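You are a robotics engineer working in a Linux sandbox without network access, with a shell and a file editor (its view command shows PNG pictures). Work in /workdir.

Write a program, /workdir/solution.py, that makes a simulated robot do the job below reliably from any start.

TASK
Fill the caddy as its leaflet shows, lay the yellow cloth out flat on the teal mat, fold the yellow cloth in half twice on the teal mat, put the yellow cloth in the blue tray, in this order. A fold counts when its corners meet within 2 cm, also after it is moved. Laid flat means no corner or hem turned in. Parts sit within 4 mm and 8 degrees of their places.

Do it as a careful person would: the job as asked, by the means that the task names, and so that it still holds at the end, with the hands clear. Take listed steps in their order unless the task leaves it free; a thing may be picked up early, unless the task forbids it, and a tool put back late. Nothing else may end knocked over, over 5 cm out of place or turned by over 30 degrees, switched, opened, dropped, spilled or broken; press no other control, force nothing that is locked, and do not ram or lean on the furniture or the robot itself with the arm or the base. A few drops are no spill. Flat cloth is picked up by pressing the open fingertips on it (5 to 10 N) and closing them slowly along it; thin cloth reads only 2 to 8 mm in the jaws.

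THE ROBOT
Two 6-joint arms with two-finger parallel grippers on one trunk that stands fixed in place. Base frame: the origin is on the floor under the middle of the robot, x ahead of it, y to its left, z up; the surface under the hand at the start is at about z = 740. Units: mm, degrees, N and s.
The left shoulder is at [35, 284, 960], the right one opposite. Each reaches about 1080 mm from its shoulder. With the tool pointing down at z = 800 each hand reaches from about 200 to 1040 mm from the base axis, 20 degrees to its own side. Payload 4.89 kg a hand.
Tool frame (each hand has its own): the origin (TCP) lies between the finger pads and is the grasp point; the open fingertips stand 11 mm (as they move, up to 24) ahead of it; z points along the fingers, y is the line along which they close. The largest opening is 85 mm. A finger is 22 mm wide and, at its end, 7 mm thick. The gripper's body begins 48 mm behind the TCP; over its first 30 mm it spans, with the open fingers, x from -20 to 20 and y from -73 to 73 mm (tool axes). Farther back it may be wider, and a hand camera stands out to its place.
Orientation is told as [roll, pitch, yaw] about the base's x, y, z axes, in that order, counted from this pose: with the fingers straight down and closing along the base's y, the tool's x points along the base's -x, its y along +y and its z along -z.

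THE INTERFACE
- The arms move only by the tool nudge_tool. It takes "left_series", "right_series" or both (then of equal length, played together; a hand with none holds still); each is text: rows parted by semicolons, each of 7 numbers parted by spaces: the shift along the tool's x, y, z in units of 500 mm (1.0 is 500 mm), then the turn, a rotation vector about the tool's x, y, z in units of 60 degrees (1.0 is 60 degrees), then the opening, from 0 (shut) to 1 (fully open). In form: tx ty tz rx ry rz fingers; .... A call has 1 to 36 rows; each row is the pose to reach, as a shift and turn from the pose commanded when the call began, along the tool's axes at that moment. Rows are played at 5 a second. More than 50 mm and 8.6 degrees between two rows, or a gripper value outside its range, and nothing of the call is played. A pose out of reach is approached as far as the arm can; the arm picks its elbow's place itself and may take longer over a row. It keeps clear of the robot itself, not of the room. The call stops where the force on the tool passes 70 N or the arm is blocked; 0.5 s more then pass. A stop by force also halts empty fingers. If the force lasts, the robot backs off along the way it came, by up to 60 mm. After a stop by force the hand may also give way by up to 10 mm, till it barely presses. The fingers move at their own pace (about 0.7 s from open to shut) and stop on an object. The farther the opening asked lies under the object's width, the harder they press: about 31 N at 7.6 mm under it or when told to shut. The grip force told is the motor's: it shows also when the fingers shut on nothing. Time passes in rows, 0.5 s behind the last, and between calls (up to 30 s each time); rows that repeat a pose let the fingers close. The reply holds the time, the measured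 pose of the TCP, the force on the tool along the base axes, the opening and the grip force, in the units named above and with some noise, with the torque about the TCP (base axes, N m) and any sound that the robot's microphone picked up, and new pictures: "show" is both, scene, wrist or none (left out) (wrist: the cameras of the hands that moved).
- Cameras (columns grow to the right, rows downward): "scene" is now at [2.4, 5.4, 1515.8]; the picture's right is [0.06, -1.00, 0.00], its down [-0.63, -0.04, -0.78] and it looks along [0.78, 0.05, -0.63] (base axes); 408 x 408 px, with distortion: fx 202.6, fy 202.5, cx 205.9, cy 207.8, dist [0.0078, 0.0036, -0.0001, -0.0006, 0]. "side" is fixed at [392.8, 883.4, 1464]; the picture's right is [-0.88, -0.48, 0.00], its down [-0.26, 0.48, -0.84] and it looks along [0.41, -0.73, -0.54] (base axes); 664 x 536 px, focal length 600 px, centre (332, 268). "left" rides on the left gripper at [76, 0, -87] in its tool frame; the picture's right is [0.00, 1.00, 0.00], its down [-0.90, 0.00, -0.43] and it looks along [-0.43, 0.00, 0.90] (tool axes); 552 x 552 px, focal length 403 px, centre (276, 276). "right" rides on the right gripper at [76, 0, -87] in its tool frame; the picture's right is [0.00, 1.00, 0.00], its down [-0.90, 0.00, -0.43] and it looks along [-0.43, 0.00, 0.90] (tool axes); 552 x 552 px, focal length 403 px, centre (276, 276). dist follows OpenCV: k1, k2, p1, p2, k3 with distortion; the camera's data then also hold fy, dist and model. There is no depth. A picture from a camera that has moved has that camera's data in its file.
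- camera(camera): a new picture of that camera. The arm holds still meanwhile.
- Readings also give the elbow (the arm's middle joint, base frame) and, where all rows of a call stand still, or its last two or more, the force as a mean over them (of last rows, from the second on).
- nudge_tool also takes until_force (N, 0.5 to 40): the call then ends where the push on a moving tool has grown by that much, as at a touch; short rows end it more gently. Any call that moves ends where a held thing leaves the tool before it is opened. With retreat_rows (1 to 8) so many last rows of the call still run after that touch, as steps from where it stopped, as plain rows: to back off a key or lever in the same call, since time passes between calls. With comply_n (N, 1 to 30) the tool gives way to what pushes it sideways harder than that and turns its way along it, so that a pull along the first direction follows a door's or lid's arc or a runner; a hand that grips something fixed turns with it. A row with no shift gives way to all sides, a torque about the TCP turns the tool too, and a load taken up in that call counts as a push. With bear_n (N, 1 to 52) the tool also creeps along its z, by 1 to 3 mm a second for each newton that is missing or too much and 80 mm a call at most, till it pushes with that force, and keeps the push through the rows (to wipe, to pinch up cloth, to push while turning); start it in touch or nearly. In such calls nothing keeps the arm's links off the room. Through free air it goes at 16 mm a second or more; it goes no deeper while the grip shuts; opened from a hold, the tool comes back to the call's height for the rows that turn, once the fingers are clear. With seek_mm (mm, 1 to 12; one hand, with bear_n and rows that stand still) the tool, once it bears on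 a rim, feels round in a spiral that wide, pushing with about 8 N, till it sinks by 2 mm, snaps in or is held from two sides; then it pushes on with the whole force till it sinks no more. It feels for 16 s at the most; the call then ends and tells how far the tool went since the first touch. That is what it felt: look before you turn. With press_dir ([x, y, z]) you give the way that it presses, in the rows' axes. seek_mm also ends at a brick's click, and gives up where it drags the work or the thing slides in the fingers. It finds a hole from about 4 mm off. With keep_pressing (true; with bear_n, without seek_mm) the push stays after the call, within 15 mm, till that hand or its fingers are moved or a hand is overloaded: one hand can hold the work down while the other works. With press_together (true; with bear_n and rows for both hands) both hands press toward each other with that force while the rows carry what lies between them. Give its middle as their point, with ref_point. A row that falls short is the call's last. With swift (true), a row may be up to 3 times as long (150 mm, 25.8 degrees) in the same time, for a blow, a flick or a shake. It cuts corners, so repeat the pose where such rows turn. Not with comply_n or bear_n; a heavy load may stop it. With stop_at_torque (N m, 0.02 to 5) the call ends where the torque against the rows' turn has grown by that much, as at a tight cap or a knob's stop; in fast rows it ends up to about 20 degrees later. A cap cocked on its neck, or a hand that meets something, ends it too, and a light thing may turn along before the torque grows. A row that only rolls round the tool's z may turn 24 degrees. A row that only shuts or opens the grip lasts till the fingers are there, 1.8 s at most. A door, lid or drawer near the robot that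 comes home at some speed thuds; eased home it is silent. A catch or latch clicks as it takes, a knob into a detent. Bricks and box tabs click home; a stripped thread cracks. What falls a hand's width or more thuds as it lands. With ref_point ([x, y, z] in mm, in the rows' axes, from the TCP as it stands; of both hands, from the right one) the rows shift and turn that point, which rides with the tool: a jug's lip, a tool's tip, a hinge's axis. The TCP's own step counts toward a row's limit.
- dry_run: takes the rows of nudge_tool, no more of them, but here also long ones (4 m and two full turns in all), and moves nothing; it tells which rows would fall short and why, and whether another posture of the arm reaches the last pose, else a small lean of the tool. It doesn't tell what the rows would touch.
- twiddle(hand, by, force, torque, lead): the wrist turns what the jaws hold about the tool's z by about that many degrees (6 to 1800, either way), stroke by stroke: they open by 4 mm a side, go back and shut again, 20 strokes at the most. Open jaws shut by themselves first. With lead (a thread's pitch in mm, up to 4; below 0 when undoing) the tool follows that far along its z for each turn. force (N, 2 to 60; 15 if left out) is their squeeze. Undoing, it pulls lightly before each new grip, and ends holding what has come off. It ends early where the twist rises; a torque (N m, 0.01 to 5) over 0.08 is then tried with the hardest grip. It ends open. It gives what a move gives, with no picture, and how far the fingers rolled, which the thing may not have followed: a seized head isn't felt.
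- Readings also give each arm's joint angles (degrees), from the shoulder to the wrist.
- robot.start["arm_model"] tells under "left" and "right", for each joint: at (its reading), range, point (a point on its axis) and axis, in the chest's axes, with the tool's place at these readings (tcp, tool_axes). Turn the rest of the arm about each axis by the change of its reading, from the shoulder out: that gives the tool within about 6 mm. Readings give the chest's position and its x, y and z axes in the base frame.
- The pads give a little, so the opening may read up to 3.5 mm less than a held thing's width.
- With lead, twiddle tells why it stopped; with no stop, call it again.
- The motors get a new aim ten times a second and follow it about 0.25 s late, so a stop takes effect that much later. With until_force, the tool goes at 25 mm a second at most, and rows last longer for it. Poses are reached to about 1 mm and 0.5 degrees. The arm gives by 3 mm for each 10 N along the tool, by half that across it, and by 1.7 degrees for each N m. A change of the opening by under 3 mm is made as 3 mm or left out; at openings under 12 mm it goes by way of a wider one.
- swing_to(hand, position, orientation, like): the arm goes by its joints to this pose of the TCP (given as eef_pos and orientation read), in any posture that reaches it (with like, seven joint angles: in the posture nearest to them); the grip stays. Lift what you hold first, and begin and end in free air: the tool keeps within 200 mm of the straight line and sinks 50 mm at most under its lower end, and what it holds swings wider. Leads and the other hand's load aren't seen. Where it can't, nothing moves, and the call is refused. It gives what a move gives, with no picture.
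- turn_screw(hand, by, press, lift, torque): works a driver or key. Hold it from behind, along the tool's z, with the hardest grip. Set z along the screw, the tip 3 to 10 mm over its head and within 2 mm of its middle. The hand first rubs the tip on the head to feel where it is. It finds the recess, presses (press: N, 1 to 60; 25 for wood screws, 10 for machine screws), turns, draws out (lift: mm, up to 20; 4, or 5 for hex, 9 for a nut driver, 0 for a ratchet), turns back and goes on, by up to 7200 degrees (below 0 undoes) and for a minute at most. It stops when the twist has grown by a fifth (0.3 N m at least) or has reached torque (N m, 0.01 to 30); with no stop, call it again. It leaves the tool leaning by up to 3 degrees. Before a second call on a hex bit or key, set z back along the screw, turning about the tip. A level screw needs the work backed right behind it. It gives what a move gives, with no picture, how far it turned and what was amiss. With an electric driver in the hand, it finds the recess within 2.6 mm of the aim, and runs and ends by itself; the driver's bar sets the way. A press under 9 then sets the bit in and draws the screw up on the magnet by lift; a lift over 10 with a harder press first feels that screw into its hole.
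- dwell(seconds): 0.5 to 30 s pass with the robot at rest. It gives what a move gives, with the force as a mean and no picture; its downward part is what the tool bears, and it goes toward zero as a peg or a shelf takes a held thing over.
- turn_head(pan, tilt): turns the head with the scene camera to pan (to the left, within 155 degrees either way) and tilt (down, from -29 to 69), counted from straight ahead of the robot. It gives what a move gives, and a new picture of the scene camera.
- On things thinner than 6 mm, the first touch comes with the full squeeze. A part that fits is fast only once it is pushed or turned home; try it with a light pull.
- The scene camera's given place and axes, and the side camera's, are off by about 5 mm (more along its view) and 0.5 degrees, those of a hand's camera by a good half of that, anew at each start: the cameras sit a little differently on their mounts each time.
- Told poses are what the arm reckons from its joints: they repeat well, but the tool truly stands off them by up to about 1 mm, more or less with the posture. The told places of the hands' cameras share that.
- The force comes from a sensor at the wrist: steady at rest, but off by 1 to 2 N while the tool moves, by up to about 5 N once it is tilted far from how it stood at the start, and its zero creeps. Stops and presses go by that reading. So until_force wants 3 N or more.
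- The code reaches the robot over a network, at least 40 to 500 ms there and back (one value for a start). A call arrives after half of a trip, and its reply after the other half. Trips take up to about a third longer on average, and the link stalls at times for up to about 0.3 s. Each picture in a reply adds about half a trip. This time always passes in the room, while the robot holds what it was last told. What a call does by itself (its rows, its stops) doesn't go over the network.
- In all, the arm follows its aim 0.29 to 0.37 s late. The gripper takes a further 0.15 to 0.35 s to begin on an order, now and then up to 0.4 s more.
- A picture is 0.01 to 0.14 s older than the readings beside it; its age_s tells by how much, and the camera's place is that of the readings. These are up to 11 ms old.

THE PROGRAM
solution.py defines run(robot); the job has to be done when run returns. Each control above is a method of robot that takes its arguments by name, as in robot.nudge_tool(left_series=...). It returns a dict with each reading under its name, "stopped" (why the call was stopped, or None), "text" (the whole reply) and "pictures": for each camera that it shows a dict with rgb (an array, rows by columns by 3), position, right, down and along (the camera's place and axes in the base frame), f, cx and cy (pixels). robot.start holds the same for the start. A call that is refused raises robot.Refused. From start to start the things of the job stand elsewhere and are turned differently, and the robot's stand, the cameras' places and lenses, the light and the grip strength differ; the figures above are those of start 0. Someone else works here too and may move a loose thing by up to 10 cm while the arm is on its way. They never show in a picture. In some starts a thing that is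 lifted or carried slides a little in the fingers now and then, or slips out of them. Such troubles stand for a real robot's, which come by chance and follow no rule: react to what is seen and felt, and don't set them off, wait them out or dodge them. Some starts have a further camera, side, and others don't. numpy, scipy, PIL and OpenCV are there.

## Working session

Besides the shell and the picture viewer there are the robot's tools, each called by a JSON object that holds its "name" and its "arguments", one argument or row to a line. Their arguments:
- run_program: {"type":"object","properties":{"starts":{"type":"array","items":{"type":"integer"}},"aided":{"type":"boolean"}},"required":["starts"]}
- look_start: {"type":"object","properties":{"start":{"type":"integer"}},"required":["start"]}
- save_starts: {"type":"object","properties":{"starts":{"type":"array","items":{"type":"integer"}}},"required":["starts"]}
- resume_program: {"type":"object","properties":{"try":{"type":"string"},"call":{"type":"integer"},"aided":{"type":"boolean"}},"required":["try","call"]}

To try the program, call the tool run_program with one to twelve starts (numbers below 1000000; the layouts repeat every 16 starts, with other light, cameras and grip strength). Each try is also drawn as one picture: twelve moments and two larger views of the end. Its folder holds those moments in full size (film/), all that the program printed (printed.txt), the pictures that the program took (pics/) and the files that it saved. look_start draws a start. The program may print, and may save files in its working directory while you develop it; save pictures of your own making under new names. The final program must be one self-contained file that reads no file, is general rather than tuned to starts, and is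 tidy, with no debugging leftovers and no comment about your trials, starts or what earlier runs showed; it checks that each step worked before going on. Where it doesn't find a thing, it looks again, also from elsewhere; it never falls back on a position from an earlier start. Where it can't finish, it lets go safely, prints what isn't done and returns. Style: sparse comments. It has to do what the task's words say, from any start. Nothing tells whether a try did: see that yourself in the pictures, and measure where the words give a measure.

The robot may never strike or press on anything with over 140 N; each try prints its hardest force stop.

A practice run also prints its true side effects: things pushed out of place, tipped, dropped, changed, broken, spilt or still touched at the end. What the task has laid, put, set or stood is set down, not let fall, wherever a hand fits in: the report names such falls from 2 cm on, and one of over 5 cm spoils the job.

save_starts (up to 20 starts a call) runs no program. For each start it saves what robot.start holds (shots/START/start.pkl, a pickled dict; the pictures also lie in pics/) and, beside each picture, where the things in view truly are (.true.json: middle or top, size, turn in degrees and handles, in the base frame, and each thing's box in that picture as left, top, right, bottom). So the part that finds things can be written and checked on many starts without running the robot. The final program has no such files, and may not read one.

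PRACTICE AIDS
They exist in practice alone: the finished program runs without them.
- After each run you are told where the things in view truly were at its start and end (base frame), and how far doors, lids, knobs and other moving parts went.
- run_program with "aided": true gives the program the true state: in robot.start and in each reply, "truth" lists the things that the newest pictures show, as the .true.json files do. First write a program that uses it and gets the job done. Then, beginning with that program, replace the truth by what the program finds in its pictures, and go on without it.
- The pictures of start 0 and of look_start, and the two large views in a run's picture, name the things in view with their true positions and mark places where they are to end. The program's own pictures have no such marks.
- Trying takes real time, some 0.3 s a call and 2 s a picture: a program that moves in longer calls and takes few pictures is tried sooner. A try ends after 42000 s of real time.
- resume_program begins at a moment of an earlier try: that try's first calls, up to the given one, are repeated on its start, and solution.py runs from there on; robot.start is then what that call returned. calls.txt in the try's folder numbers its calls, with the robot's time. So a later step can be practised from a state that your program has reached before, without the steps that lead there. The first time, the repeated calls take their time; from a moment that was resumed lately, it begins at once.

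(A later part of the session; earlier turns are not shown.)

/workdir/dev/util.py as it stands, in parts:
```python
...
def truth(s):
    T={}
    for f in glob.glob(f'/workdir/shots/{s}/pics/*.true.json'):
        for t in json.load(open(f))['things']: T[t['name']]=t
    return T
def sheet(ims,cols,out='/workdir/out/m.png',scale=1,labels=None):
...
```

```bash
cd /workdir && sed -n 1,290p src/e_caddy.py
```

```text
# ---------------------------------------------------------------- filling the caddy

class Part:
    """A part of the set: how it looks, how it is held and where it belongs in the caddy."""

    # width in the jaws, squeeze, height of the hold, how far ahead of the TCP the hold lies, height, radius
    SIZES = {"mould": (46.0, 5.0, 11.5, 17.0, 16.0, 25.0), "pot": (41.5, 5.0, 32.0, 7.0, 41.0, 21.0),
             "cup": (55.0, 16.0, 52.0, 7.0, 62.0, 28.0), "rod": (9.0, 7.0, 92.0, 10.0, 110.0, 5.0)}

    def __init__(self, kind, colour):
        self.kind, self.colour, self.name = kind, colour, f"{colour} {kind}"
        self.width, self.squeeze, self.hold, self.ahead, self.height, self.radius = self.SIZES[kind]
        self.opening, self.lift = self.width + 19, 58 if kind == "rod" else 26
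        self.likeness = {"white cup": 0.55, "pink cup": 0.72}.get(self.name, 0.7)
        self.where, self.seated, self.fallen = None, False, False
        if kind == "mould":
            self.shape, self.seat, self.rim = MOULD, at(MOULD_SEAT, CADDY_FLOOR), 6.0
            self.columns = np.array([(x, 0, self.height, self.radius) for x in (-28, 0, 28)])
            self.foot = oblong(102, 47, 0, 24)
        else:
            x, y, _, _, top = RINGS[kind]
            self.shape = None if kind == "rod" else {"pot": pot_shape, "cup": cup_shape}[kind](colour)
            self.seat, self.rim = np.array([SIDES[colour] * x, y, CADDY_FLOOR]), min(top - CADDY_FLOOR, 30)
            self.columns = np.array([(0, 0, self.height, self.radius)])
            self.foot = circle(self.radius, 0, 14)

    def body(self):
        """Upright cylinders (x, y, top, radius) that cover the part where it is."""
        lying = [(x * (self.height - self.radius), 0, 2 * self.radius, self.radius) for x in np.linspace(-0.5, 0.5, 7)]
        columns = np.array(lying) if self.fallen else self.columns
        return np.c_[placed(columns[:, :3], self.where), columns[:, 3]]

    def way_round(self, view, where):
        return by_wells(view, where)[1] if self.kind == "mould" else where

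    def grasp(self, where, yaw, lean):
        axes = axes_of(pose_of((0, 0, 0), yaw, lean))
        hold = self.hold + (11 * abs(np.sin(np.radians(lean))) if self.kind == "mould" else 0)
        return pose_of(where[:3] + hold * UP - self.ahead * axes[:, 2], yaw, lean)

    def top_grasp(self, where, lean):
        """For the part on its side: the grasp from its top end, where its foot and axis are, and the upright lean."""
        length, foot, top = ROUND[self.kind]
        yaw, tilt = where[3] + 180 * (lean > 0), np.degrees(np.arccos((top - foot) / length))
        lying = np.r_[placed([-length / 2, 0, foot], where), yaw, tilt * left_of(toward(where[3]))]
        grasp = backed(pose_of(placed(self.hold * UP, lying), yaw, lean), self.ahead)
        lowest = grasp[2] + (gripper_blocks(self.width)[0] @ axes_of(grasp)[2]).min()
        return shifted(grasp, max(0.0, where[2] + 0.5 - lowest) * UP), lying, lean - np.sign(lean) * tilt

    def waist_grasp(self, where, way, lean, rise):
        """For the part on its side: a grasp across its middle, with a lean that is counted from square to the part."""
        axes = tilt_of(where) @ axes_of(pose_of((0, 0, 0), where[3] + way, lean))
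        return backed(pose_with(placed((np.mean(ROUND[self.kind][1:]) + rise) * UP, where), axes), self.ahead)


class Hold:
    """How a part sits in a hand."""

    def __init__(self, rig, hand, part, where):
        self.rig, self.hand, self.part = rig, hand, part
        self.take(where)
        self.foot[1] = 0.0
        self.lean = self.pose_for(where, 0.0)[4]

    def take(self, where):
        pose = self.rig.pose(self.hand)
        self.foot = (where[:3] - pose[:3]) @ axes_of(pose)
        self.axes = axes_of(pose).T @ tilt_of(where) @ spin(where[3])

    def where(self):
        pose = self.rig.pose(self.hand)
        axes = axes_of(pose) @ self.axes
        tilt = np.degrees(np.cross(UP, axes[:, 2]))
        return np.r_[pose[:3] + axes_of(pose) @ self.foot, heading(axes[:, 0]), tilt[:2]]

    def pose_for(self, goal, yaw):
        """The tool pose that stands the part upright at the goal."""
        axes = spin(goal[3] if self.part.kind == "mould" else yaw) @ self.axes.T
        return pose_with(goal[:3] - axes @ self.foot, axes)

    def reaches(self, goal, yaw):
        pose = self.pose_for(goal, yaw)
        return self.rig.arms[self.hand].reaches(pose, shifted(pose, (self.part.rim + 24) * UP), spare=4.5)

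    def load(self):
        """Points of the part in tool axes, with room for it to slide down."""
        return np.vstack([self.part.foot + z * UP for z in (-10, min(self.part.height, 30))]) @ self.axes.T + self.foot

    def lost(self):
        return self.rig.reply[self.hand + "_gripper_force"] < 0.8

    def measure(self, view, touched=False):
        """Finds where the part has slid to in the fingers. After a touch it has stood on the rim or in the seat."""
        part, expected, yaw = self.part, self.where(), self.rig.pose(self.hand)[3]
        shape = held_shape(part.kind, self.rig.gap(self.hand))
        ahead, aside = (np.r_[toward(yaw + a), 0, 0, 0, 0] for a in (0, 90))
        swing = np.roll(aside, 4) - np.radians(part.hold) * ahead
        sway = np.roll(ahead, 4) + np.radians(part.hold) * aside
        twist = [YAW] * (part.kind == "mould")
        enough = 0.6 if twist else 0.85
        where = shape.fit([view], expected, [X, Y] + twist, (7, 4, 2))
        best = (shape.support(view, where)[0] * (norm(where[:2] - expected[:2]) < 2), where)
        free = [(0.1 if touched else 8) * Z, (5 if twist else 1) * ahead, 0.7 * aside,
                (2 if touched else 0.7) * swing, 2 * sway]
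        starts = itertools.product((0, part.rim) if touched else (0, 6, 12, 18), (0, 4, -4, 9, -9), (0, 4, -4))
        for drop, a, b in sorted(starts, key=lambda s: min(s[0], 18) / 3 + abs(s[1]) + abs(s[2])):
            if best[0] < enough:
                where = shape.fit([view], expected - drop * Z + a * swing + b * sway, free + twist, (12, 7, 4, 2), firm=2.0)
                best = max(best, (shape.support(view, where)[0] - 0.01 * (abs(a) + abs(b)), where), key=lambda pair: pair[0])
        note("hold", round(best[0], 2), np.r_[own_axes(best[1], expected), (best[1] - expected)[2:]])
        if best[0] > enough - 0.15:
            self.take(best[1])


class Filler:
    """Puts the parts into the caddy in the leaflet's order."""

    LEANS = (0, 9, -9, 17, -17, 25, -25, 33, -33)

    def __init__(self, bench):
        self.bench, self.rig = bench, bench.rig

    def run(self, views):
        bench = self.bench
        bench.park("right")
        for part in bench.parts:
            if part.kind != "rod":
                part.where = self.spot(part, views, bench.mat[:2], 300)
        self.find_block()
        for part in bench.parts:
            if part.where is None:
                self.find(part)
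        for part in bench.parts:
            for _ in range(12):
                fallen = next((p for p in bench.parts if p.fallen), None)
                if fallen is not None:
                    self.stand_up(fallen)
                elif not part.seated:
                    self.bring(part)
            if not part.seated:
                raise Trouble(f"the {part.name} is not in its place")

    def seat_of(self, part):
        caddy = self.bench.caddy
        where = placed(part.seat, caddy)
        return stand(where, where[2], caddy[3])

    # -- seeing the parts

    def open_ground(self, part, ground):
        """Which of these points a loose part can be at."""
        free = (np.abs(own_axes(ground, self.bench.caddy)) > (120, 90)).any(-1)
        free |= np.linalg.norm(ground - part.where[:2], axis=-1) < 20 if part.where is not None else False
        return free & (np.abs(own_axes(ground, self.bench.mat)[..., 0]) < MAT_SIDE / 2 + 45)

    def spot(self, part, views, xy, span):
        """Where the pictures show this loose part, or None."""
        bench, allowed = self.bench, functools.partial(self.open_ground, part)
        for view in views:
            where = bench.spot(part.shape, view, xy, span, part.likeness, 0.55, allowed, bench.ground(xy))
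            if where is not None:
                where = stand(where, bench.ground(where), where[3])
                return part.way_round(view, part.shape.fit([view], where, reaches=(5, 3, 2)))
        return None

    def spot_fallen(self, part, views, xy, rise=0.0):
        """Where the pictures show this part on its side, or None. On the caddy, this far up, it may lie aslant."""
        bench, shape, best = self.bench, Lying(part.kind, part.colour), (0.0, None)

        def allowed(ground):
            taken = [np.linalg.norm(ground - c[:2], axis=-1) < c[3] + part.radius / 2
                     for c in bench.columns(part) if c[2] > bench.table + rise + 5]
            near = (np.abs(own_axes(ground, bench.caddy)) < (135, 105)).all(-1)
            return (near if rise else self.open_ground(part, ground)) & ~np.any(taken, 0)

        for found, score in shape.candidates(views, at(xy, bench.table + rise), 220, allowed):
            free = shape.free + [Z, np.r_[0, 0, 0, 0, left_of(toward(found[3]))]] * bool(rise)
            for way, along in itertools.product((0, 180) if part.kind == "cup" else (0,), (0, 7, -7)) if score > 0.5 else ():
                where = stand(found[:2] + along * toward(found[3]), found[2] if rise else bench.ground(found), found[3] + way)
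                where = shape.fit(views, where, free, (12, 7, 4, 2))
                support, seen = np.min([shape.support(view, where) for view in views], 0)
                if support > (0.62 if rise else 0.75) and seen > 0.7:
                    best = max(best, (support * seen + score / 2, where), key=lambda pair: pair[0])
        note("fallen", best)
        return best[1]

    def spot_on_caddy(self, part):
        """Where a part has come down on the caddy, perhaps aslant on a ring or on its side, or None."""
        bench, shape = self.bench, part.shape
        bench.park("right")
        views = [bench.look("left", part.where[:2], 270, roll) for roll in (0, -100)]
        best = (0.6, None)
        for rise in (CADDY_FLOOR, 18, 24, 44):
            for where, score in shape.candidates(views, at(part.where, bench.table + rise), 110, count=2):
                if score > part.likeness:
                    where = shape.fit(views, where, shape.free + [Z, TILT_X, TILT_Y], (12, 7, 4, 2), firm=0.3)
                    best = max(best, (min(shape.support(view, where)[0] for view in views), where), key=lambda pair: pair[0])
        note("astray", best)
        part.fallen = best[1] is None and part.kind in ROUND
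        if part.fallen:
            return self.spot_fallen(part, views, part.where[:2], 18.0)
        return part.way_round(views[0], best[1]) if best[1] is not None and best[1][2] > bench.table + CADDY_FLOOR / 2 else None

    def spot_rods(self, view, xy, span):
        """Finds the block and which rod stands in which of its holes."""
        bench = self.bench
        block = bench.spot(BLOCK, view, xy, span, 0.7)
        if block is None:
            return None
        bench.block = block
        holes = [stand(placed([x, 0, 0], block), bench.table + 5) for x in (-28, 28)]
        waiting = [part for part in bench.parts if part.kind == "rod" and not part.seated]
        for part in waiting:
            shares = [view.shows("pink" if part.colour == "pink" else "pale", placed(np.outer(range(33, 52, 2), UP), hole))
                      for hole in holes]
            k = int(np.argmax([share for share, _ in shares]))
            part.where = holes[k] if shares[k][0] > 0.6 else None
        return block

    def find_block(self):
        bench = self.bench
        first = bench.on_mat(-150, 310)[:2] if bench.block is None else bench.block[:2]
        bench.search("rod block", lambda view, xy: self.spot_rods(view, xy, 200), first)

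    def find(self, part):
        """Looks for a loose part, which may have fallen over."""
        bench, last, where = self.bench, part.where, None
        if part.kind == "rod" and not part.fallen:
            self.find_block()
            where = part.where
        elif part.kind != "rod" and last is not None and (np.abs(own_axes(last, bench.caddy)) < (170, 140)).all():
            where = self.spot_on_caddy(part)

        def finder(view, xy):
            standing = None if part.kind == "rod" else self.spot(part, [view], xy, 220)
            part.fallen = standing is None and part.kind in ROUND
            return self.spot_fallen(part, [view], xy) if part.fallen else standing

        first = next(place[:2] for place in (last, bench.block if part.kind == "rod" else bench.mat) if place is not None)
        part.where = bench.search(part.name, finder, first) if where is None else where
        note("found", part.name, part.fallen, part.where[:4])

    def refresh(self, view, xy):
        """Takes note of loose parts that this picture shows somewhere else."""
        for part in self.bench.parts:
            if part.kind == "rod" or part.seated or part.fallen or part.where is None or norm(part.where[:2] - xy) > 220:
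                continue
            where = part.shape.fit([view], part.where, reaches=(7, 4, 2))
            stays, seen = part.shape.support(view, where)
            raised = part.where[2] > self.bench.ground(part.where) + 3
            if stays > (0.55 if raised else 0.85) and seen > 0.45:
                part.where = part.way_round(view, where)
            elif not raised:
                where = self.spot(part, [view], part.where[:2], 115)
                if where is not None and (norm(where[:2] - part.where[:2]) < 12
                                          or part.shape.support(view, where)[0] > max(0.7, stays + 0.1)):
                    part.where = where

    # -- planning

    def holds(self, hand, part, where, lean, rise, gap):
        """The yaws from which this hand can hold the part there, with a cost for each."""
        arm, found = self.rig.arms[hand], {}
        for yaw in (0, 180) if part.kind == "mould" else range(0, 360, 10):
            pose = part.grasp(where, where[3] + yaw, lean)
            if arm.reaches(pose, shifted(pose, rise * UP), backed(pose, 60)):
                room = self.bench.clearance([pose, backed(pose, 25)], gap, part).min()
                if room > 3:
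                    spare, roll = arm.solve(pose)
                    found[yaw] = abs(roll) / 60 + max(0, 16 - room) / 3 + max(0, 25 - spare) / 10
                    if part.kind == "rod" and where is not part.where:
                        # From this side the rod's foot is seen against the bare plate.
                        found[yaw] += max(0, abs(wrap(yaw - 270)) - 30) / 15
        return found

    def plan(self, hand, part, goals):
        """How this hand can take the part to one of the goals: the goal, the lean and both yaws."""
        best = (np.inf, None)
        for lean in self.LEANS:
            picks = self.holds(hand, part, part.where, lean, part.lift + 14, part.opening) if abs(lean) / 8 < best[0] else {}
            for goal in goals if picks else ():
                puts = self.holds(hand, part, goal, lean, part.rim + 24, part.width + 12)
                for a, b in itertools.product(picks, puts):
                    cost = picks[a] + puts[b] + abs(lean) / 8
                    if cost < best[0] and (a == b or part.kind != "mould"):
                        best = (cost, (goal, lean, part.where[3] + a, goal[3] + b))
        return best[1]

    def can_take(self, hand, part, grasp):
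```

```bash
cd /workdir && sed -n 290,540p src/e_caddy.py; cat src/i_run.py
```

```text
    def can_take(self, hand, part, grasp):
        path = [grasp, backed(grasp, 30), backed(grasp, 60), shifted(grasp, part.hold * UP)]
        return self.rig.arms[hand].reaches(*path) and self.bench.clearance(path, part.opening, part).min() > 3

    def plan_upright(self, part, goals):
        """How a fallen part can be stood at one of the goals: the hand, the grasp, how it lies, the goal and the yaw."""
        ends = [0]
        if part.kind == "rod":
            # Its ends look alike; most likely its top fell away from the block.
            ends = sorted((0, 180), key=lambda end: toward(part.where[3] + end) @ (self.bench.block - part.where)[:2])
        # Half of the turn on either side of upright keeps the wrist well off the table.
        for end, lean, hand in itertools.product(ends, (-45, -40, -50, 45, 40, 50), HANDS):
            grasp, lying, upright = part.top_grasp(part.where + end * YAW, lean)
            for goal in goals if self.can_take(hand, part, grasp) else ():
                puts = self.holds(hand, part, goal, upright, part.rim + 24, part.width + 12)
                if puts:
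                    return hand, grasp, lying, goal, goal[3] + min(puts, key=puts.get)
        return None

    def plan_lying(self, part):
        """The same for laying it on a free spot with its top toward the robot."""
        goals = [spot + yaw * YAW for spot in self.halfway(part) for yaw in (180, 135, 225) if part.kind != "rod"]
        for rise, lean, way, hand in itertools.product((0, 4, 8), self.LEANS, (0, 180), HANDS):
            grasp = part.waist_grasp(part.where, way, lean, rise)
            for goal in goals if abs(grasp[4]) < 40 and self.can_take(hand, part, grasp) else ():
                if self.can_take(hand, part, part.waist_grasp(goal, way, lean, rise)):
                    return hand, grasp, part.where + way * YAW, goal, goal[3] + way
        return None

    def halfway(self, part):
        """Free spots on the mat, nearest to the left arm first, to set a part down at."""
        bench = self.bench
        columns = bench.columns(part)
        spots = [bench.on_mat(x, y, MAT_HEIGHT) for x in range(-130, 131, 20) for y in range(-130, 131, 20)]
        room = [min(45, (np.linalg.norm(columns[:, :2] - s[:2], axis=1) - columns[:, 3]).min() - part.foot[:, 0].max())
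                for s in spots]
        base = self.rig.arms["left"].base[:2]
        order = sorted(range(len(spots)), key=lambda k: max(norm(spots[k][:2] - base), 820) - 4 * room[k])
        return [stand(spots[k], spots[k][2], yaw) for k in order[:6] for yaw in ((0, 90) if part.kind == "mould" else (0,))]

    # -- handling

    def bring(self, part):
        """One try at taking the part to its seat or nearer to it, or else at moving a part that crowds it."""
        bench = self.bench
        crowd = [p for p in bench.parts if p.kind != "rod" and not p.seated and not p.fallen
                 and norm(p.where[:2] - part.where[:2]) < 130]
        crowd.sort(key=lambda p: norm(p.where[:2] - part.where[:2]))
        tries = [(part, hand, True) for hand in HANDS if not part.fallen]
        tries += [(p, hand, False) for p in crowd for hand in HANDS[::-1]]
        for moved, hand, to_seat in tries:
            plan = self.plan(hand, moved, [self.seat_of(part)] if to_seat else self.halfway(moved))
            if plan:
                break
        else:
            raise Trouble(f"the {part.name} is out of reach")
        goal, lean, pick_yaw, put_yaw = plan
        note("bring", moved.name, hand, to_seat, lean, round(pick_yaw), round(put_yaw), moved.where[:4].round(1))
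        bench.park(other(hand))
        hold = self.pick(hand, moved, pick_yaw, lean)
        if hold is not None:
            self.put(hold, goal, put_yaw, to_seat)

    def stand_up(self, part):
        """One try at standing a fallen part on the mat, or a rod in its seat, once it has stopped rolling."""
        bench, was, to_seat = self.bench, part.where, part.kind == "rod"
        self.find(part)
        if part.fallen and norm(part.where[:2] - was[:2]) < 4:
            level = part.where[2] < bench.table + 5 and norm(part.where[4:]) < 5
            upright = level and self.plan_upright(part, [self.seat_of(part)] if to_seat else self.halfway(part))
            plan = upright or self.plan_lying(part)
            if not plan:
                self.bring(part)
                return
            hand, grasp, lying, goal, yaw = plan
            note("bring up", part.name, bool(upright), hand, grasp, goal[:4], yaw)
            bench.park(other(hand))
            bench.travel(hand, backed(grasp, 60), part.opening)
            hold = self.seize(hand, part, grasp, lying, part.hold)
            if hold is not None:
                part.fallen = not upright
                self.put(hold, goal, yaw, to_seat)

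    def pick(self, hand, part, yaw, lean):
        """Takes the part up; returns the hold, or None if it has to be planned anew."""
        bench, rig = self.bench, self.rig
        was = part.where
        bench.travel(hand, backed(part.grasp(was, yaw, lean), 60), WIDE, settle=2)
        view = rig.view(hand)
        if part.kind == "rod":
            seen = self.spot_rods(view, bench.block[:2], 115) is not None and part.where is not None
        else:
            self.refresh(view, was[:2])
            seen = part.where is not was
        if not seen:
            part.where = was
            self.find(part)
            return None
        if part.kind == "mould":
            yaw += wrap(part.where[3] - was[3])
        grasp = part.grasp(part.where, yaw, lean)
        note("seen", (part.where - was)[:4].round(1))
        if norm(part.where[:2] - was[:2]) > 12 or abs(wrap(yaw - rig.pose(hand)[3])) > 15 or \
                bench.clearance([grasp], part.opening, part)[0] < 1:
            return None
        where = stand(part.where, part.where[2], yaw)
        if part.kind == "mould":
            # The jaws level it across, but not lengthwise.
            across = left_of(toward(part.where[3]))
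            where = np.r_[part.where[:4], (part.where[4:] @ across) * across]
        return self.seize(hand, part, grasp, where, part.lift)

    def seize(self, hand, part, grasp, where, lift):
        """Closes on the part and lifts it; returns the hold, or None if the fingers met something on the way."""
        rig = self.rig
        rig.go(hand, backed(grasp, 45), gap=part.opening, settle=2)
        if rig.go(hand, grasp, step=5, settle=1, until_force=6):
            note("stopped", rig.reply["stopped"])
            rig.go(hand, backed(grasp, 60))
            return None
        for _ in range(3):
            if not rig.grip({hand: part.width - part.squeeze}, rows=3):
                break
        note("gripped", rig.gap(hand), rig.reply[hand + "_gripper_force"], rig.reply["stopped"])
        hold = self.bench.holds[hand] = Hold(rig, hand, part, where)
        rig.go(hand, shifted(rig.pose(hand), lift * UP), step=10)
        note("lifted", rig.gap(hand), rig.reply[hand + "_gripper_force"], rig.reply["stopped"])
        return hold

    def let_go(self):
        """Sets a held part down on whatever is under it."""
        rig = self.rig
        while self.bench.holds:
            hand, hold = self.bench.holds.popitem()
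            rig.go(hand, shifted(rig.pose(hand), (self.bench.table - hold.where()[2]) * UP), step=5, until_force=4)
            rig.grip({hand: hold.part.opening}, rows=1)
            rig.go(hand, backed(rig.pose(hand), 70), step=15)

    def carry(self, hold, goal):
        """Takes the hand to the goal; tells whether the part is still in it."""
        for _ in range(4):
            if hold.lost() or not self.bench.travel(hold.hand, goal, step=24, settle=2):
                break
            note("stopped", self.rig.reply["stopped"])
        return not hold.lost()

    def put(self, hold, goal, yaw, to_seat):
        """Carries the held part to the goal and sets it down there, or on the mat if it will not go in."""
        bench, rig, hand, part = self.bench, self.rig, hold.hand, hold.part
        touches, sought = 0, False
        for attempt in range(10):
            if to_seat and attempt >= (9 if part.kind == "rod" else 5):
                goal, yaw, to_seat = self.replan(hold)
            elif not part.fallen and not hold.reaches(goal, yaw):
                goal, yaw, to_seat = self.replan(hold, goal if to_seat else None)
            rim = part.rim if to_seat else 0.0
            aside = at(toward(yaw) * 12 * (part.kind == "rod"), rim + 24)
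            if not self.carry(hold, shifted(hold.pose_for(goal, yaw), aside)):
                break
            view = rig.view(hand)
            note("carried", rig.gap(hand), rig.reply[hand + "_gripper_force"])
            if hold.lean > -35 and not part.fallen:
                hold.measure(view, touches > 0)
            if to_seat and not self.caddy_in(view, part, yaw) and not sought:
                note("CADDY MOVED")
                sought = True
                bench.find_caddy([hand])
                self.move_caddy(bench.caddy)
                goal, yaw, to_seat = self.replan(hold, self.seat_of(part))
                continue
            goal = self.seat_of(part) if to_seat else goal
            down = hold.pose_for(goal, yaw)
            left = self.lower(hold, down, rim)
            if hold.lost() or not to_seat or left < (rim - 10 if touches and part.kind == "rod" else min(6, rim / 2 + 1)):
                break
            hold.take(hold.where() - (left - rim) * Z)
            touches += 1
        del bench.holds[hand]
        if hold.lost() and not (to_seat and norm(hold.where()[:2] - goal[:2]) < 3):
            note("LOST", hold.where())
            part.where = stand(hold.where(), bench.ground(hold.where()))
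            self.find(part)
            return
        rig.grip({hand: part.width + 12}, rows=1)
        rig.go(hand, backed(rig.pose(hand), 30), backed(rig.pose(hand), 65), step=15, settle=2)
        part.where = goal
        if to_seat:
            self.confirm(rig.view(hand), part)

    def replan(self, hold, seat=None):
        """Where the part can be set down as it is held: the goal, the yaw, and whether that is its seat."""
        part = hold.part
        for goal in [seat] * (seat is not None) + (self.halfway(part) if part.kind != "rod" else []):
            yaws = self.holds(hold.hand, part, goal, hold.lean, part.rim + 24, part.width + 12)
            yaws = {goal[3] + yaw: cost for yaw, cost in yaws.items()
                    if abs(wrap(hold.pose_for(goal, goal[3] + yaw)[3] - goal[3] - yaw)) < 90
                    and hold.reaches(goal, goal[3] + yaw)}
            if yaws:
                return goal, min(yaws, key=yaws.get), goal is seat
        raise Trouble(f"there is no place to set the {part.name} down")

    def lower(self, hold, down, rim):
        """Lowers the part till it bears; returns how far it stopped short."""
        rig, hand = self.rig, hold.hand
        rod = hold.part.kind == "rod"
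        rig.go(hand, shifted(down, (rim + 14) * UP), shifted(down, (rim + 6) * UP), step=10, settle=2)
        rig.go(hand, shifted(down, -14 * UP), step=3, until_force=7 if rod else 3)
        note("down", (rig.pose(hand) - down)[:3].round(1), rig.force(hand))
        if rod and rig.pose(hand)[2] - down[2] > rim - 5 and not hold.lost():
            rig.grip({hand: rig.gaps[hand]}, bear_n=7, seek_mm=3, press_dir=list(-UP @ axes_of(down)))
            note("seek", (rig.pose(hand) - down)[:3].round(1), rig.reply["stopped"])
        return rig.pose(hand)[2] - down[2]

    def confirm(self, view, part):
        """Checks that the part sits in its seat; if not, finds where it is."""
        self.move_caddy(CADDY.fit([view], self.bench.caddy, reaches=(4, 2), firm=1.0))
        seat = self.seat_of(part)
        if part.kind == "rod":
            share = view.shows("pink" if part.colour == "pink" else "pale", placed(np.outer(range(45, 100, 3), UP), seat))[0]
            part.seated, where = share > 0.8, seat
            note("confirm", round(share, 2))
        else:
            if part.kind == "mould":
                match, where = by_wells(view, seat)
                seen = match > 0.3
            else:
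                where = part.shape.fit([view], seat, reaches=(12, 7, 4, 2))
                seen = part.shape.support(view, where)[0] > 0.5
            part.seated = seen and norm(where[:2] - seat[:2]) < 3.2 and abs(wrap(where[3] - seat[3])) < 6
            note("confirm", seen, (where - seat)[:4])
        part.where = seat if part.seated else where

    def caddy_in(self, view, part, yaw):
        """Measures the caddy anew; tells whether the picture shows the part's seat where it should be."""
        caddy = CADDY.fit([view], self.bench.caddy, reaches=(9, 5, 3, 2))
        seat = placed(part.seat, caddy)
        shape, where = (CADDY, caddy) if part.kind == "mould" else (ring_shape(part.kind), stand(seat, seat[2], yaw))
        note("caddy", (caddy - self.bench.caddy)[:4].round(2), np.round(shape.support(view, where), 2))
        if shape.support(view, where)[0] < 0.55:
            return False
        self.move_caddy(caddy)
        return True

    def move_caddy(self, caddy):
        self.bench.caddy = caddy
        for part in self.bench.parts:
            if part.seated:
                part.where = self.seat_of(part)


def run(robot):
    bench = Bench(robot)
    filler, cloth = Filler(bench), None
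    try:
        filler.run(bench.survey())
        cloth = Cloth(bench)
        cloth.run()
    except Exception as trouble:
        missing = [f"the {part.name} is not in the caddy" for part in bench.parts if not part.seated]
        print(f"Stopped: {trouble}. Not done:", "; ".join(missing + list(Cloth.STEPS[cloth.done if cloth else 0:])))
        with contextlib.suppress(Trouble):
            filler.let_go()
            if cloth:
                cloth.set_down()
    for hand in HANDS if bench.mat is not None else ():
        with contextlib.suppress(Trouble):
            bench.park(hand)
```

```bash
cd /workdir/dev && cat util.py t_lie.py f_common.py f_slip.py f_fill.py f_all.py build.sh lg.sh; ls ../runs/064_start70 ../runs/064_start70/film | head -40
```

```text
import json,glob,numpy as np,cv2
from PIL import Image
def pic(path):
    d=json.load(open(path[:-4]+'.json')); d={k:(np.array(v,float) if isinstance(v,list) else v) for k,v in d.items()}
    d['rgb']=np.array(Image.open(path).convert('RGB')); return d
def truth(s):
    T={}
    for f in glob.glob(f'/workdir/shots/{s}/pics/*.true.json'):
        for t in json.load(open(f))['things']: T[t['name']]=t
    return T
def sheet(ims,cols,out='/workdir/out/m.png',scale=1,labels=None):
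    ims=[np.array(Image.open(i).convert('RGB')) if isinstance(i,str) else i for i in ims]
    ims=[np.dstack([i]*3) if i.ndim==2 else i for i in ims]
    ims=[cv2.resize(np.ascontiguousarray(i).astype(np.uint8),None,fx=scale,fy=scale,interpolation=cv2.INTER_AREA if scale<1 else cv2.INTER_CUBIC) for i in ims]
    h=max(i.shape[0] for i in ims);w=max(i.shape[1] for i in ims)
    S=np.zeros((h*((len(ims)-1)//cols+1),w*cols,3),np.uint8)
    for k,i in enumerate(ims):
        if labels: cv2.putText(i,str(labels[k]),(4,16),0,.5,(255,0,0),2)
        S[k//cols*h:k//cols*h+i.shape[0],k%cols*w:k%cols*w+i.shape[1]]=i
    Image.fromarray(S).save(out)
def load():
    ns={}
    for f in sorted(glob.glob('/workdir/src/[a-z]_*.py')): exec(compile(open(f).read(),f,'exec'),ns)
    return ns
def draw(view,pts,im=None,col=(0,255,0),k=1):
    if im is None: im=cv2.resize(view.rgb.astype(np.uint8),None,fx=k,fy=k,interpolation=cv2.INTER_CUBIC)
    for u,v in view.project(pts):
        if abs(u)<1e4 and abs(v)<1e4: cv2.circle(im,(int(((u+.5)*k-.5)*16),int(((v+.5)*k-.5)*16)),16,col,-1,cv2.LINE_AA,4)
    return im
import sys,json,pickle,re,time; sys.path.insert(0,'/workdir/dev')
from util import *
N=load(); globals().update(N); N['note']=lambda *a,**k: N.__setitem__('last',a)
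np.set_printoptions(precision=1,suppress=True,linewidth=200)
def setup(run):
    l=open(f'/workdir/runs/{run}/log.txt').readline()
    nums=[np.array([float(x) for x in re.findall(r'-?[\d.]+',g)]) for g in re.findall(r'\[([^\]r]*)\]',l)]
    b=Bench.__new__(Bench); b.mat,b.caddy,b.tray=nums[2:5]; b.table=b.mat[2]; b.block=None; b.holds={}
    b.parts=[Part("mould","purple")]+[Part(k,c) for k in RINGS for c in ("white","pink")]
    f=Filler.__new__(Filler); f.bench=b
    return f,nums[0],white_gains(pic(f'/workdir/runs/{run}/pics/000_left.png'))
def aim(v,z): return (v.place+v.axes[:,2]*(z-v.place[2])/v.axes[2,2])[:2]
if __name__=='__main__':
    ims=[]
    for run,ks in (('047_start37',('115','117','122','124')),('047_start41',('147','149','151','153'))):
        f,m,g=setup(run)
        for k in ks:
            v=View(pic(f'/workdir/runs/{run}/pics/{k}_left.png'),g,m,85); p=f.bench.parts[4]; t=time.time()
            sh=lying_shape('cup','pink'); c=list(sh.candidates([v],at(aim(v,740),740),220,lambda g:f.open_ground(p,g)))
            w=f.spot_fallen(p,v,aim(v,740)); print(run,k,[round(float(s),2) for _,s in c],w,round(time.time()-t,1),round(N['last'][1][0],2))
            ims.append(draw(v,placed(sh.top,c[0][0] if w is None else w)))
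    sheet(ims,4,scale=.55)

# ---- development only
import json as _json, traceback as _tb, time as _time, pickle as _pk, re as _re
_LOG = open("log.txt", "w")
_STATE = {"n": 0, "truth": None, "clock": 0, "robot": None, "side": False}
_T0 = _time.time()
np.set_printoptions(suppress=True, linewidth=400, precision=1)
def true(name):
    return next((t for t in _STATE["truth"] or [] if t["name"] == name), None)
def cloth_truth():
    t = true("yellow cloth")
    if not t: return "?"
    c = np.array(t["own_corners"]); d = lambda i, j: round(norm(c[i] - c[j])); m = _STATE.get("mat", np.zeros(6))
    own = np.c_[own_axes(c, m), c[:, 2] - m[2]].round().astype(int)
    return "T " + " ".join(",".join(map(str, p)) for p in own) + f" o={t['lies_open']} d={d(0, 1)},{d(1, 2)},{d(2, 3)},{d(3, 0)},{d(0, 2)},{d(1, 3)}"
class Late(BaseException): pass
def _draw(show, name):
    m = show.middle; g = np.arange(-230, 230.); mat = _STATE["mat"]
    m = np.clip(m, show.origin + 250, show.origin + 410)
    X, Y = np.meshgrid(m[0] - g, m[1] - g, indexing="ij")
    v = show._views[-1]; im = v.sample(v.rgb, v.project(placed(np.dstack([X, Y, np.full(X.shape, 3.)]), mat))).clip(0, 255).astype(np.uint8)
    px = lambda p: (int(m[1] - p[1] + 230), int(m[0] - p[0] + 230))
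    for p, c in zip(show.points[::3], show.cut[::3]): cv2.circle(im, px(p), 0, (255, 0, 255) if c else (0, 0, 0))
    for c in show.corners: cv2.circle(im, px(c.tip), 7, (255, 0, 0), 1); cv2.putText(im, f"{c.merit:.1f}", px(c.tip + (0, -9)), 0, .5, (255, 0, 0), 1)
    t = true("yellow cloth")
    for k, c in enumerate(t["own_corners"] if t else []):
        c = own_axes(c, mat); cv2.drawMarker(im, px(c), (0, 0, 255), cv2.MARKER_CROSS, 8); cv2.putText(im, str(k), px(c + (0, 18)), 0, .5, (0, 0, 255), 1)
    cv2.imwrite(name, im[..., ::-1], [cv2.IMWRITE_JPEG_QUALITY, 90])
def note(*a, show=None, also=None, eyes=()):
    tag = str(a[0]); extra = ""; n = _STATE["n"]
    if tag.startswith("@@") and _STATE["aided"]:
        for cam in list(eyes) or ["side" if _STATE["side"] else "scene"]:
            rgb = _STATE["robot"].camera(camera=cam)["pictures"][cam]["rgb"]
            cv2.imwrite(f"p_{n:04d}_{cam}.jpg", np.asarray(rgb)[..., ::-1], [cv2.IMWRITE_JPEG_QUALITY, 92])
        extra = cloth_truth()
    elif tag.startswith("@") and not tag.startswith("@@"): extra = cloth_truth()
    line = " ".join(map(str, a))
    if "Traceback" not in line: line = line.replace("\n", " ")
    line = _re.sub(r"np\.float\d+|array|np\.int\d+", "", line); line = _re.sub(r"(\d\.\d\d)\d+", r"\1", line); line = _re.sub(r"(\d)\.(?=[\] ,])", r"\1", line); line = _re.sub(r" +", " ", line).replace("([", "[").replace("])", "]").replace("[ ", "[")
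    print(f"[{n} {_STATE['clock']:.0f}s {_time.time()-_T0:.0f}r]", line, "|", extra, file=_LOG, flush=True)
    if show is not None and show.found: _draw(show, f"o_{n:04d}.jpg")
    if also is not None and also.found: _draw(also, f"o_{n:04d}b.jpg")
    if _time.time() - _T0 > _STATE.get("cap", 1e9) or tag in _STATE.get("until", ()):
        _STATE["cap"] = 1e9; _STATE["until"] = (); raise Late()
_init = Outline.__init__
def _keep(self, bench, views, *a):
    self._views = list(views); _init(self, bench, self._views, *a)
Outline.__init__ = _keep
class Spy:
    def __init__(s, r):
        s._r = r; s.start = r.start; s.Refused = r.Refused; s._t = open("truth.jsonl", "w")
        _STATE.update(truth=r.start.get("truth"), robot=s, side="side" in r.start["pictures"], aided="truth" in r.start)
    def __getattr__(s, name):
        def call(**k):
            r = getattr(s._r, name)(**k); _STATE["n"] += 1
            _STATE["clock"] = r.get("clock", _STATE["clock"])
            rec = {"n": _STATE["n"], "name": name, "opts": {a: b for a, b in k.items() if "series" not in a}, "stopped": r.get("stopped")}
            rec.update({a: b for a, b in r.items() if a.startswith(HANDS) and "joint" not in a and "elbow" not in a})
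            if r.get("pictures"):
                rec["cam"] = {c: np.array(p["position"]).tolist() for c, p in r["pictures"].items()}
                if r.get("truth"): _STATE["truth"] = rec["truth"] = r["truth"]
            rec["say"] = [l for l in r.get("text", "").split("\n") if not l.startswith(("left_", "right_", "chest", "head", "clock", "left joints", "right joints", "taken"))]
            print(_json.dumps(rec, default=float), file=s._t, flush=True)
            return r
        return call
def save_state(bench):
    first = bench.rig.robot.start; _STATE['mat'] = bench.mat
    _pk.dump({"start": {k: first[k] for k in ("arm_model", "chest position")}, "gains": bench.rig.gains, "mounts": bench.rig.mounts, "side": _STATE["side"],
              **{k: getattr(bench, k) for k in ("table", "mat", "caddy", "block", "tray", "edge")}}, open("state.pkl", "wb"))
def resumed(robot, folder, gaps=None):
    """A bench as it stood after the caddy was filled in that run."""
    s = _pk.load(open(f"/workdir/runs/{folder}/state.pkl", "rb"))
    robot.start.setdefault("pictures", {})
    spy = Spy(robot); spy.start = {**robot.start, **s["start"], "pictures": {}}
    bench = Bench(spy); _STATE.update(side=s["side"], aided=True)
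    for k in ("table", "mat", "caddy", "block", "tray", "edge"): setattr(bench, k, s[k])
    bench.rig.gains, bench.rig.mounts = s["gains"], s["mounts"]
    for p in bench.parts:
        w = placed(p.seat, bench.caddy); p.where, p.seated = stand(w, w[2], bench.caddy[3]), True
    for h in HANDS:
        if bench.rig.gap(h) < 13: bench.rig.gaps[h] = 0.0
    save_state(bench)
    return bench
_carry = Filler.carry; _done = set(); _rng = np.random.default_rng()
def _slip(self, hold, goal):
    bench, rig, part, hand = self.bench, self.rig, hold.part, hold.hand
    if part.name not in _done and part.kind != "rod" and (np.abs(own_axes(goal, bench.caddy)) < (130, 100)).all():
        _done.add(part.name)
        for _ in range(60 if _rng.random() < 0.65 else 0):
            xy = placed([*_rng.uniform((-120, -90), (120, 90)), 0], bench.caddy)[:2]
            end = np.r_[xy, goal[2:]]
            if rig.arms[hand].reaches(end, spare=12) and bench.clearance([end], 75, part, hold.load())[0] > 10:
                path = [rig.pose(hand)] + bench.route(hand, end, 70, part, hold.load())
                rows = [p for a, b in zip(path, path[1:]) for p in np.linspace(a, b, int(max(norm((b - a)[:3]) / 24, np.abs((b - a)[3:]).sum() / 7.5)) + 2)[1:]]
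                rig.play({hand: [(p, rig.gaps[hand] if k < len(rows) - 3 else part.width + 12) for k, p in enumerate(rows)]})
                note("DROPPED", part.name, own_axes(xy, bench.caddy)); return not hold.lost()
    return _carry(self, hold, goal)
Filler.carry = _slip
_find = Filler.find
def _found(self, part):
    try: _find(self, part)
    finally:
        t = next((t for t in _STATE["truth"] if (t["name"].startswith(part.colour) or part.kind == "mould") and part.kind in t["name"] and "block" not in t["name"]), None)
        note("truth", t and (t["centre"], t["tilt"], t["yaw"]))
Filler.find = _found
def run(robot):
    try:
        bench = Bench(Spy(robot))
        views = bench.survey()
        note(bench.rig.mounts, bench.mat, bench.caddy, bench.tray)
        Filler(bench).run(views)
        bench.park("left")
        note("DONE")
    except Exception:
        note(_tb.format_exc()); print(_tb.format_exc()[-300:])
_run, _Bench, _fill, _let = run, Bench.__init__, Filler.run, Filler.let_go
def _filled(self, views):
    b = self.bench; note(b.rig.mounts, b.mat, b.caddy, b.tray, b.edge)
    _fill(self, views); save_state(b); note("FILLED")
def _let_go(self):
    note(_tb.format_exc()); _let(self)
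Filler.run, Filler.let_go = _filled, _let_go
def run(robot):
    _STATE["cap"] = CAP
    try:
        _run(Spy(robot)); note("DONE")
    except Late:
        note("LATE")
    except Exception:
        note(_tb.format_exc()); print(_tb.format_exc()[-200:])
CAP = 30000
#!/bin/bash
# build.sh [footer]  : joins src/*.py and an optional development footer into solution.py
cd /workdir; cat src/[a-z]_*.py $@ > solution.py; python3 -m py_compile solution.py && wc -l solution.py
#!/bin/bash
# lg.sh RUN "STARTS" PATTERN [width]
for s in $2; do echo "== $s"; grep -E "^\[[0-9]+ [0-9]+s [0-9]+r\] @*($3)" /workdir/runs/$1_start$s/log.txt | sed -E 's/stopped in row.*got/STOP/; s/ [0-9]+s [0-9]+r\]/]/; s/\(([01]\.[0-9]+)\)/\1/g; s/@//g' | cut -c1-${4:-220}; done
../runs/064_start70:
calls.txt
film
film.png
log.txt
pics
printed.txt
solution.py
truth.jsonl

../runs/064_start70/film:
00_0s.png
01_22s.png
02_53s.png
03_73s.png
04_100s.png
05_120s.png
06_156s.png
07_194s.png
08_247s.png
09_294s.png
10_368s.png
11_424s.png
```

```bash
cd /workdir/dev && ./lg.sh 064 "70" 'bring|LOST|found|fallen|astray|hold|gripped|lifted|down|confirm|stopped|carried|CADDY' 170 | head -120
```

```text
== 70
[27] bring purple mould left True 9 460 443 [874.6 242.1 744 279.8] | 
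[32] gripped 46.1 14.8 None | 
[33] lifted 46.1 14.9 None | 
[35] carried 46.1 14.2 | 
[35] hold 0.78 [-0.5 -0.2 0 0.2 0 0 ] | 
[37] down [-0.5 0 0.1] [-0.8 0 0.3] | 
[40] confirm True [-0.4 -0.3 0 0 ] | 
[40] bring white pot left True 0 340 413 [724.2 61.3 744 0 ] | 
[45] gripped 41.6 18.3 None | 
[46] lifted 41.6 18.3 None | 
[48] carried 41.6 18.4 | 
[48] hold 0.15 [-6.2 2.4 -26.5 0 -5.1 8.7] | 
[50] down [0.1 -0.1 6.5] [-0.6 1.5 0.8] | 
[52] carried 41.6 17.6 | 
[52] hold 0.13 [-3.8 -0.1 -9 0 -4.3 3.1] | 
[54] down [0.9 0.3 8.6] [-0.9 0.6 0 ] | 
[56] carried 41.6 17.7 | 
[56] hold 0.11 [-4.9 0 -9 0 -7.3 5.3] | 
[58] down [0.7 0.3 8.9] [0.2 0 0.9] | 
[60] carried 41.6 17.8 | 
[60] hold 0.12 [-3.6 -0 -9 0 -4 3.1] | 
[62] down [0 0.5 8.9] [0.1 0.5 1.1] | 
[64] carried 41.6 18.7 | 
[64] hold 0.12 [-3.7 -0 -9 0 -4.1 3 ] | 
[66] down [0.9 -0.1 9.7] [-0.8 0.5 0.8] | 
[68] carried 41.6 18.4 | 
[68] hold 0.14 [-5.1 -0.1 -9 0 3 8.9] | 
[70] down [0.7 0.2 3.8] [-0.6 0.5 0.8] | 
[72] bring white pot left True 0 340 413 [691.1 68.3 744 0 ] | 
[76] fallen (1.26, [690.3, 75 , 744 , 340.7, 0 , 0 ]) | 
[76] found white pot True [690.3 75 744 340.7] | 
[78] fallen (1.26, [690.3, 74.7, 744 , 341.6, 0 , 0 ]) | 
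[78] found white pot True [690.3 74.7 744 341.6] | 
[78] bring up white pot False left [690.3 74.7 771.5 -18.4 -0 0 ] [691.1 68.3 744 180 ] 180.0 | 
[82] gripped 41.6 18.4 None | 
[83] lifted 41.6 17.8 None | 
[85] carried 41.6 18.7 | 
[87] down [0.1 -0.2 0.2] [-0.4 0.5 0.7] | 
[91] fallen (1.43, [693.6, 67.6, 744 , 179 , 0 , 0 ]) | 
[91] found white pot True [693.6 67.6 744 179 ] | 
[91] bring up white pot True left [677.1 67.9 769.8 179 -45 0 ] [691.1 68.3 744 0 ] 340.0 | 
[96] gripped 41.6 18.6 None | 
[97] lifted 41.6 18.2 None | 
[100] carried 41.2 16.6 | 
[100] hold 0.31 [0.1 2.2 0.7 0 3.7 -1.7] | 
[102] down [0.6 -0 3.2] [1.7 1.7 1.2] | 
[104] bring white pot left True 0 340 413 [691.1 68.3 744 0 ] | 
[106] bring white pot left True 0 340 413 [714.3 61.4 744 0 ] | 
[111] gripped 41.6 18.2 None | 
[112] lifted 41.6 17.7 None | 
[114] carried 41.6 17.6 | 
[114] hold 0.91 [-4.6 -0.1 0.3 0 -5.9 5.6] | 
[116] down [0.2 -0.5 -0.3] [-0.3 0.1 1.6] | 
[119] confirm True [-0.2 -0.4 0 0 ] | 
[119] bring pink pot left True 0 350 412 [907.5 107.7 744 0 ] | 
[124] gripped 41.9 18.5 None | 
[125] lifted 41.9 17.7 None | 
[127] carried 41.9 18.1 | 
[127] hold 1.0 [-0.6 -0.5 0 0 0 0 ] | 
[129] down [0.2 0.3 0.1] [0.1 0 1.1] | 
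[132] confirm True [0.2 0.2 0 0 ] | 
[132] bring white cup left True 0 10 393 [688.3 345.7 744 0 ] | 
[137] gripped 42.8 10.3 None | 
[138] lifted 42.8 10.4 None | 
[140] carried 42.8 9.8 | 
[140] hold 0.96 [-0.3 -0.2 0 0 0 0 ] | 
[142] down [0.3 -0 0.1] [-0.4 1.4 1 ] | 
[145] confirm True [-0.2 0.2 0 0 ] | 
[145] bring pink cup left True 9 0 402 [783.9 275.2 744 0 ] | 
[149] fallen (1.16, [771.3, 460.7, 742 , 463.3, 0 , 0 ]) | 
[149] found pink cup True [771.3 460.7 742 463.3] | 
[153] astray (0.6, None) | 
[153] fallen (0.0, None) | 
[155] fallen (1.39, [771.7, 457.4, 742 , 103.5, 0 , 0 ]) | 
[155] found pink cup True [771.7 457.4 742 103.5] | 
[155] bring up pink cup False left [771.7 457.4 773.9 103.5 -0 0 ] [691.1 68.3 744 180 ] 180.0 | 
[159] gripped 41.9 7.3 None | 
[160] lifted 41.9 6.5 None | 
[161] stopped stopped in row 20 (left hand): the held thing left the tool; the commanded pose is now the measured one | 
[161] LOST [731.1 263.2 781 -38.3 0.1 0.1] | 
[163] fallen (1.23, [766.2, 284.9, 744 , 346.8, 0 , 0 ]) | 
[163] found pink cup True [766.2 284.9 744 346.8] | 
[165] fallen (1.25, [766.8, 285.1, 744 , 346.3, 0 , 0 ]) | 
[165] found pink cup True [766.8 285.1 744 346.3] | 
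[165] bring up pink cup False left [766.8 285.1 775.9 -13.7 -0 0 ] [691.1 68.3 744 180 ] 180.0 | 
[169] gripped 41.9 7.4 None | 
[170] lifted 41.9 6.6 None | 
[173] carried 41.9 6.5 | 
[175] down [0.4 -0.1 -0.2] [-0.2 0.1 1.6] | 
[179] fallen (0.0, None) | 
[181] fallen (0.0, None) | 
[183] fallen (0.0, None) | 
[185] fallen (0.0, None) | 
[187] fallen (0.0, None) | 
[189] fallen (0.0, None) | 
[191] fallen (0.0, None) | 
[193] fallen (0.0, None) | 
[195] fallen (0.0, None) | 
[197] fallen (0.0, None) | 
[199] fallen (0.0, None) | 
[201] fallen (0.0, None) | 
[203] fallen (0.0, None) | 
[205] fallen (0.0, None) | 
```

```bash
cd /workdir/dev && cat >> util.py <<'E'
def picof(run):
    recs=[json.loads(l) for l in open(f'/workdir/runs/{run}/truth.jsonl')]
    ns=[r['n'] for r in recs for c in r.get('cam',{})]
    ps=[p for p in sorted(glob.glob(f'/workdir/runs/{run}/pics/*.png'),key=lambda p:int(p.split('/')[-1].split('_')[0])) if not p.split('/')[-1].startswith('000_')]
    return dict(zip(ns,ps)),{r['n']:r for r in recs}
E
python3 - <<'E'
from util import *
P,R=picof('064_start70')
print({n:p.split('/')[-1] for n,p in P.items() if n<190})
ks=[42,48,52,56,68,72,100,114,147]
ks=[min(P,key=lambda n:abs(n-k)) for k in ks]
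sheet([P[k] for k in ks],3,scale=.8,labels=ks)
E
```

```text
{3: '004_left.png', 5: '006_left.png', 7: '009_left.png', 9: '011_left.png', 12: '015_left.png', 15: '019_right.png', 17: '022_right.png', 20: '026_right.png', 22: '029_right.png', 24: '031_right.png', 27: '035_left.png', 29: '038_left.png', 35: '046_left.png', 40: '052_left.png', 42: '055_left.png', 48: '063_left.png', 52: '068_left.png', 56: '072_left.png', 60: '077_left.png', 64: '082_left.png', 68: '087_left.png', 74: '094_left.png', 76: '096_left.png', 78: '098_left.png', 85: '107_left.png', 91: '114_left.png', 100: '125_left.png', 106: '132_left.png', 108: '134_left.png', 114: '141_left.png', 119: '146_left.png', 121: '149_left.png', 127: '156_left.png', 132: '161_left.png', 134: '163_left.png', 140: '170_left.png', 145: '176_left.png', 147: '178_left.png', 149: '180_left.png', 151: '182_left.png', 153: '184_left.png', 155: '187_left.png', 163: '196_left.png', 165: '198_left.png', 173: '207_left.png', 179: '214_left.png', 181: '216_left.png', 183: '218_left.png', 185: '220_left.png', 187: '222_left.png', 189: '225_left.png'}
```

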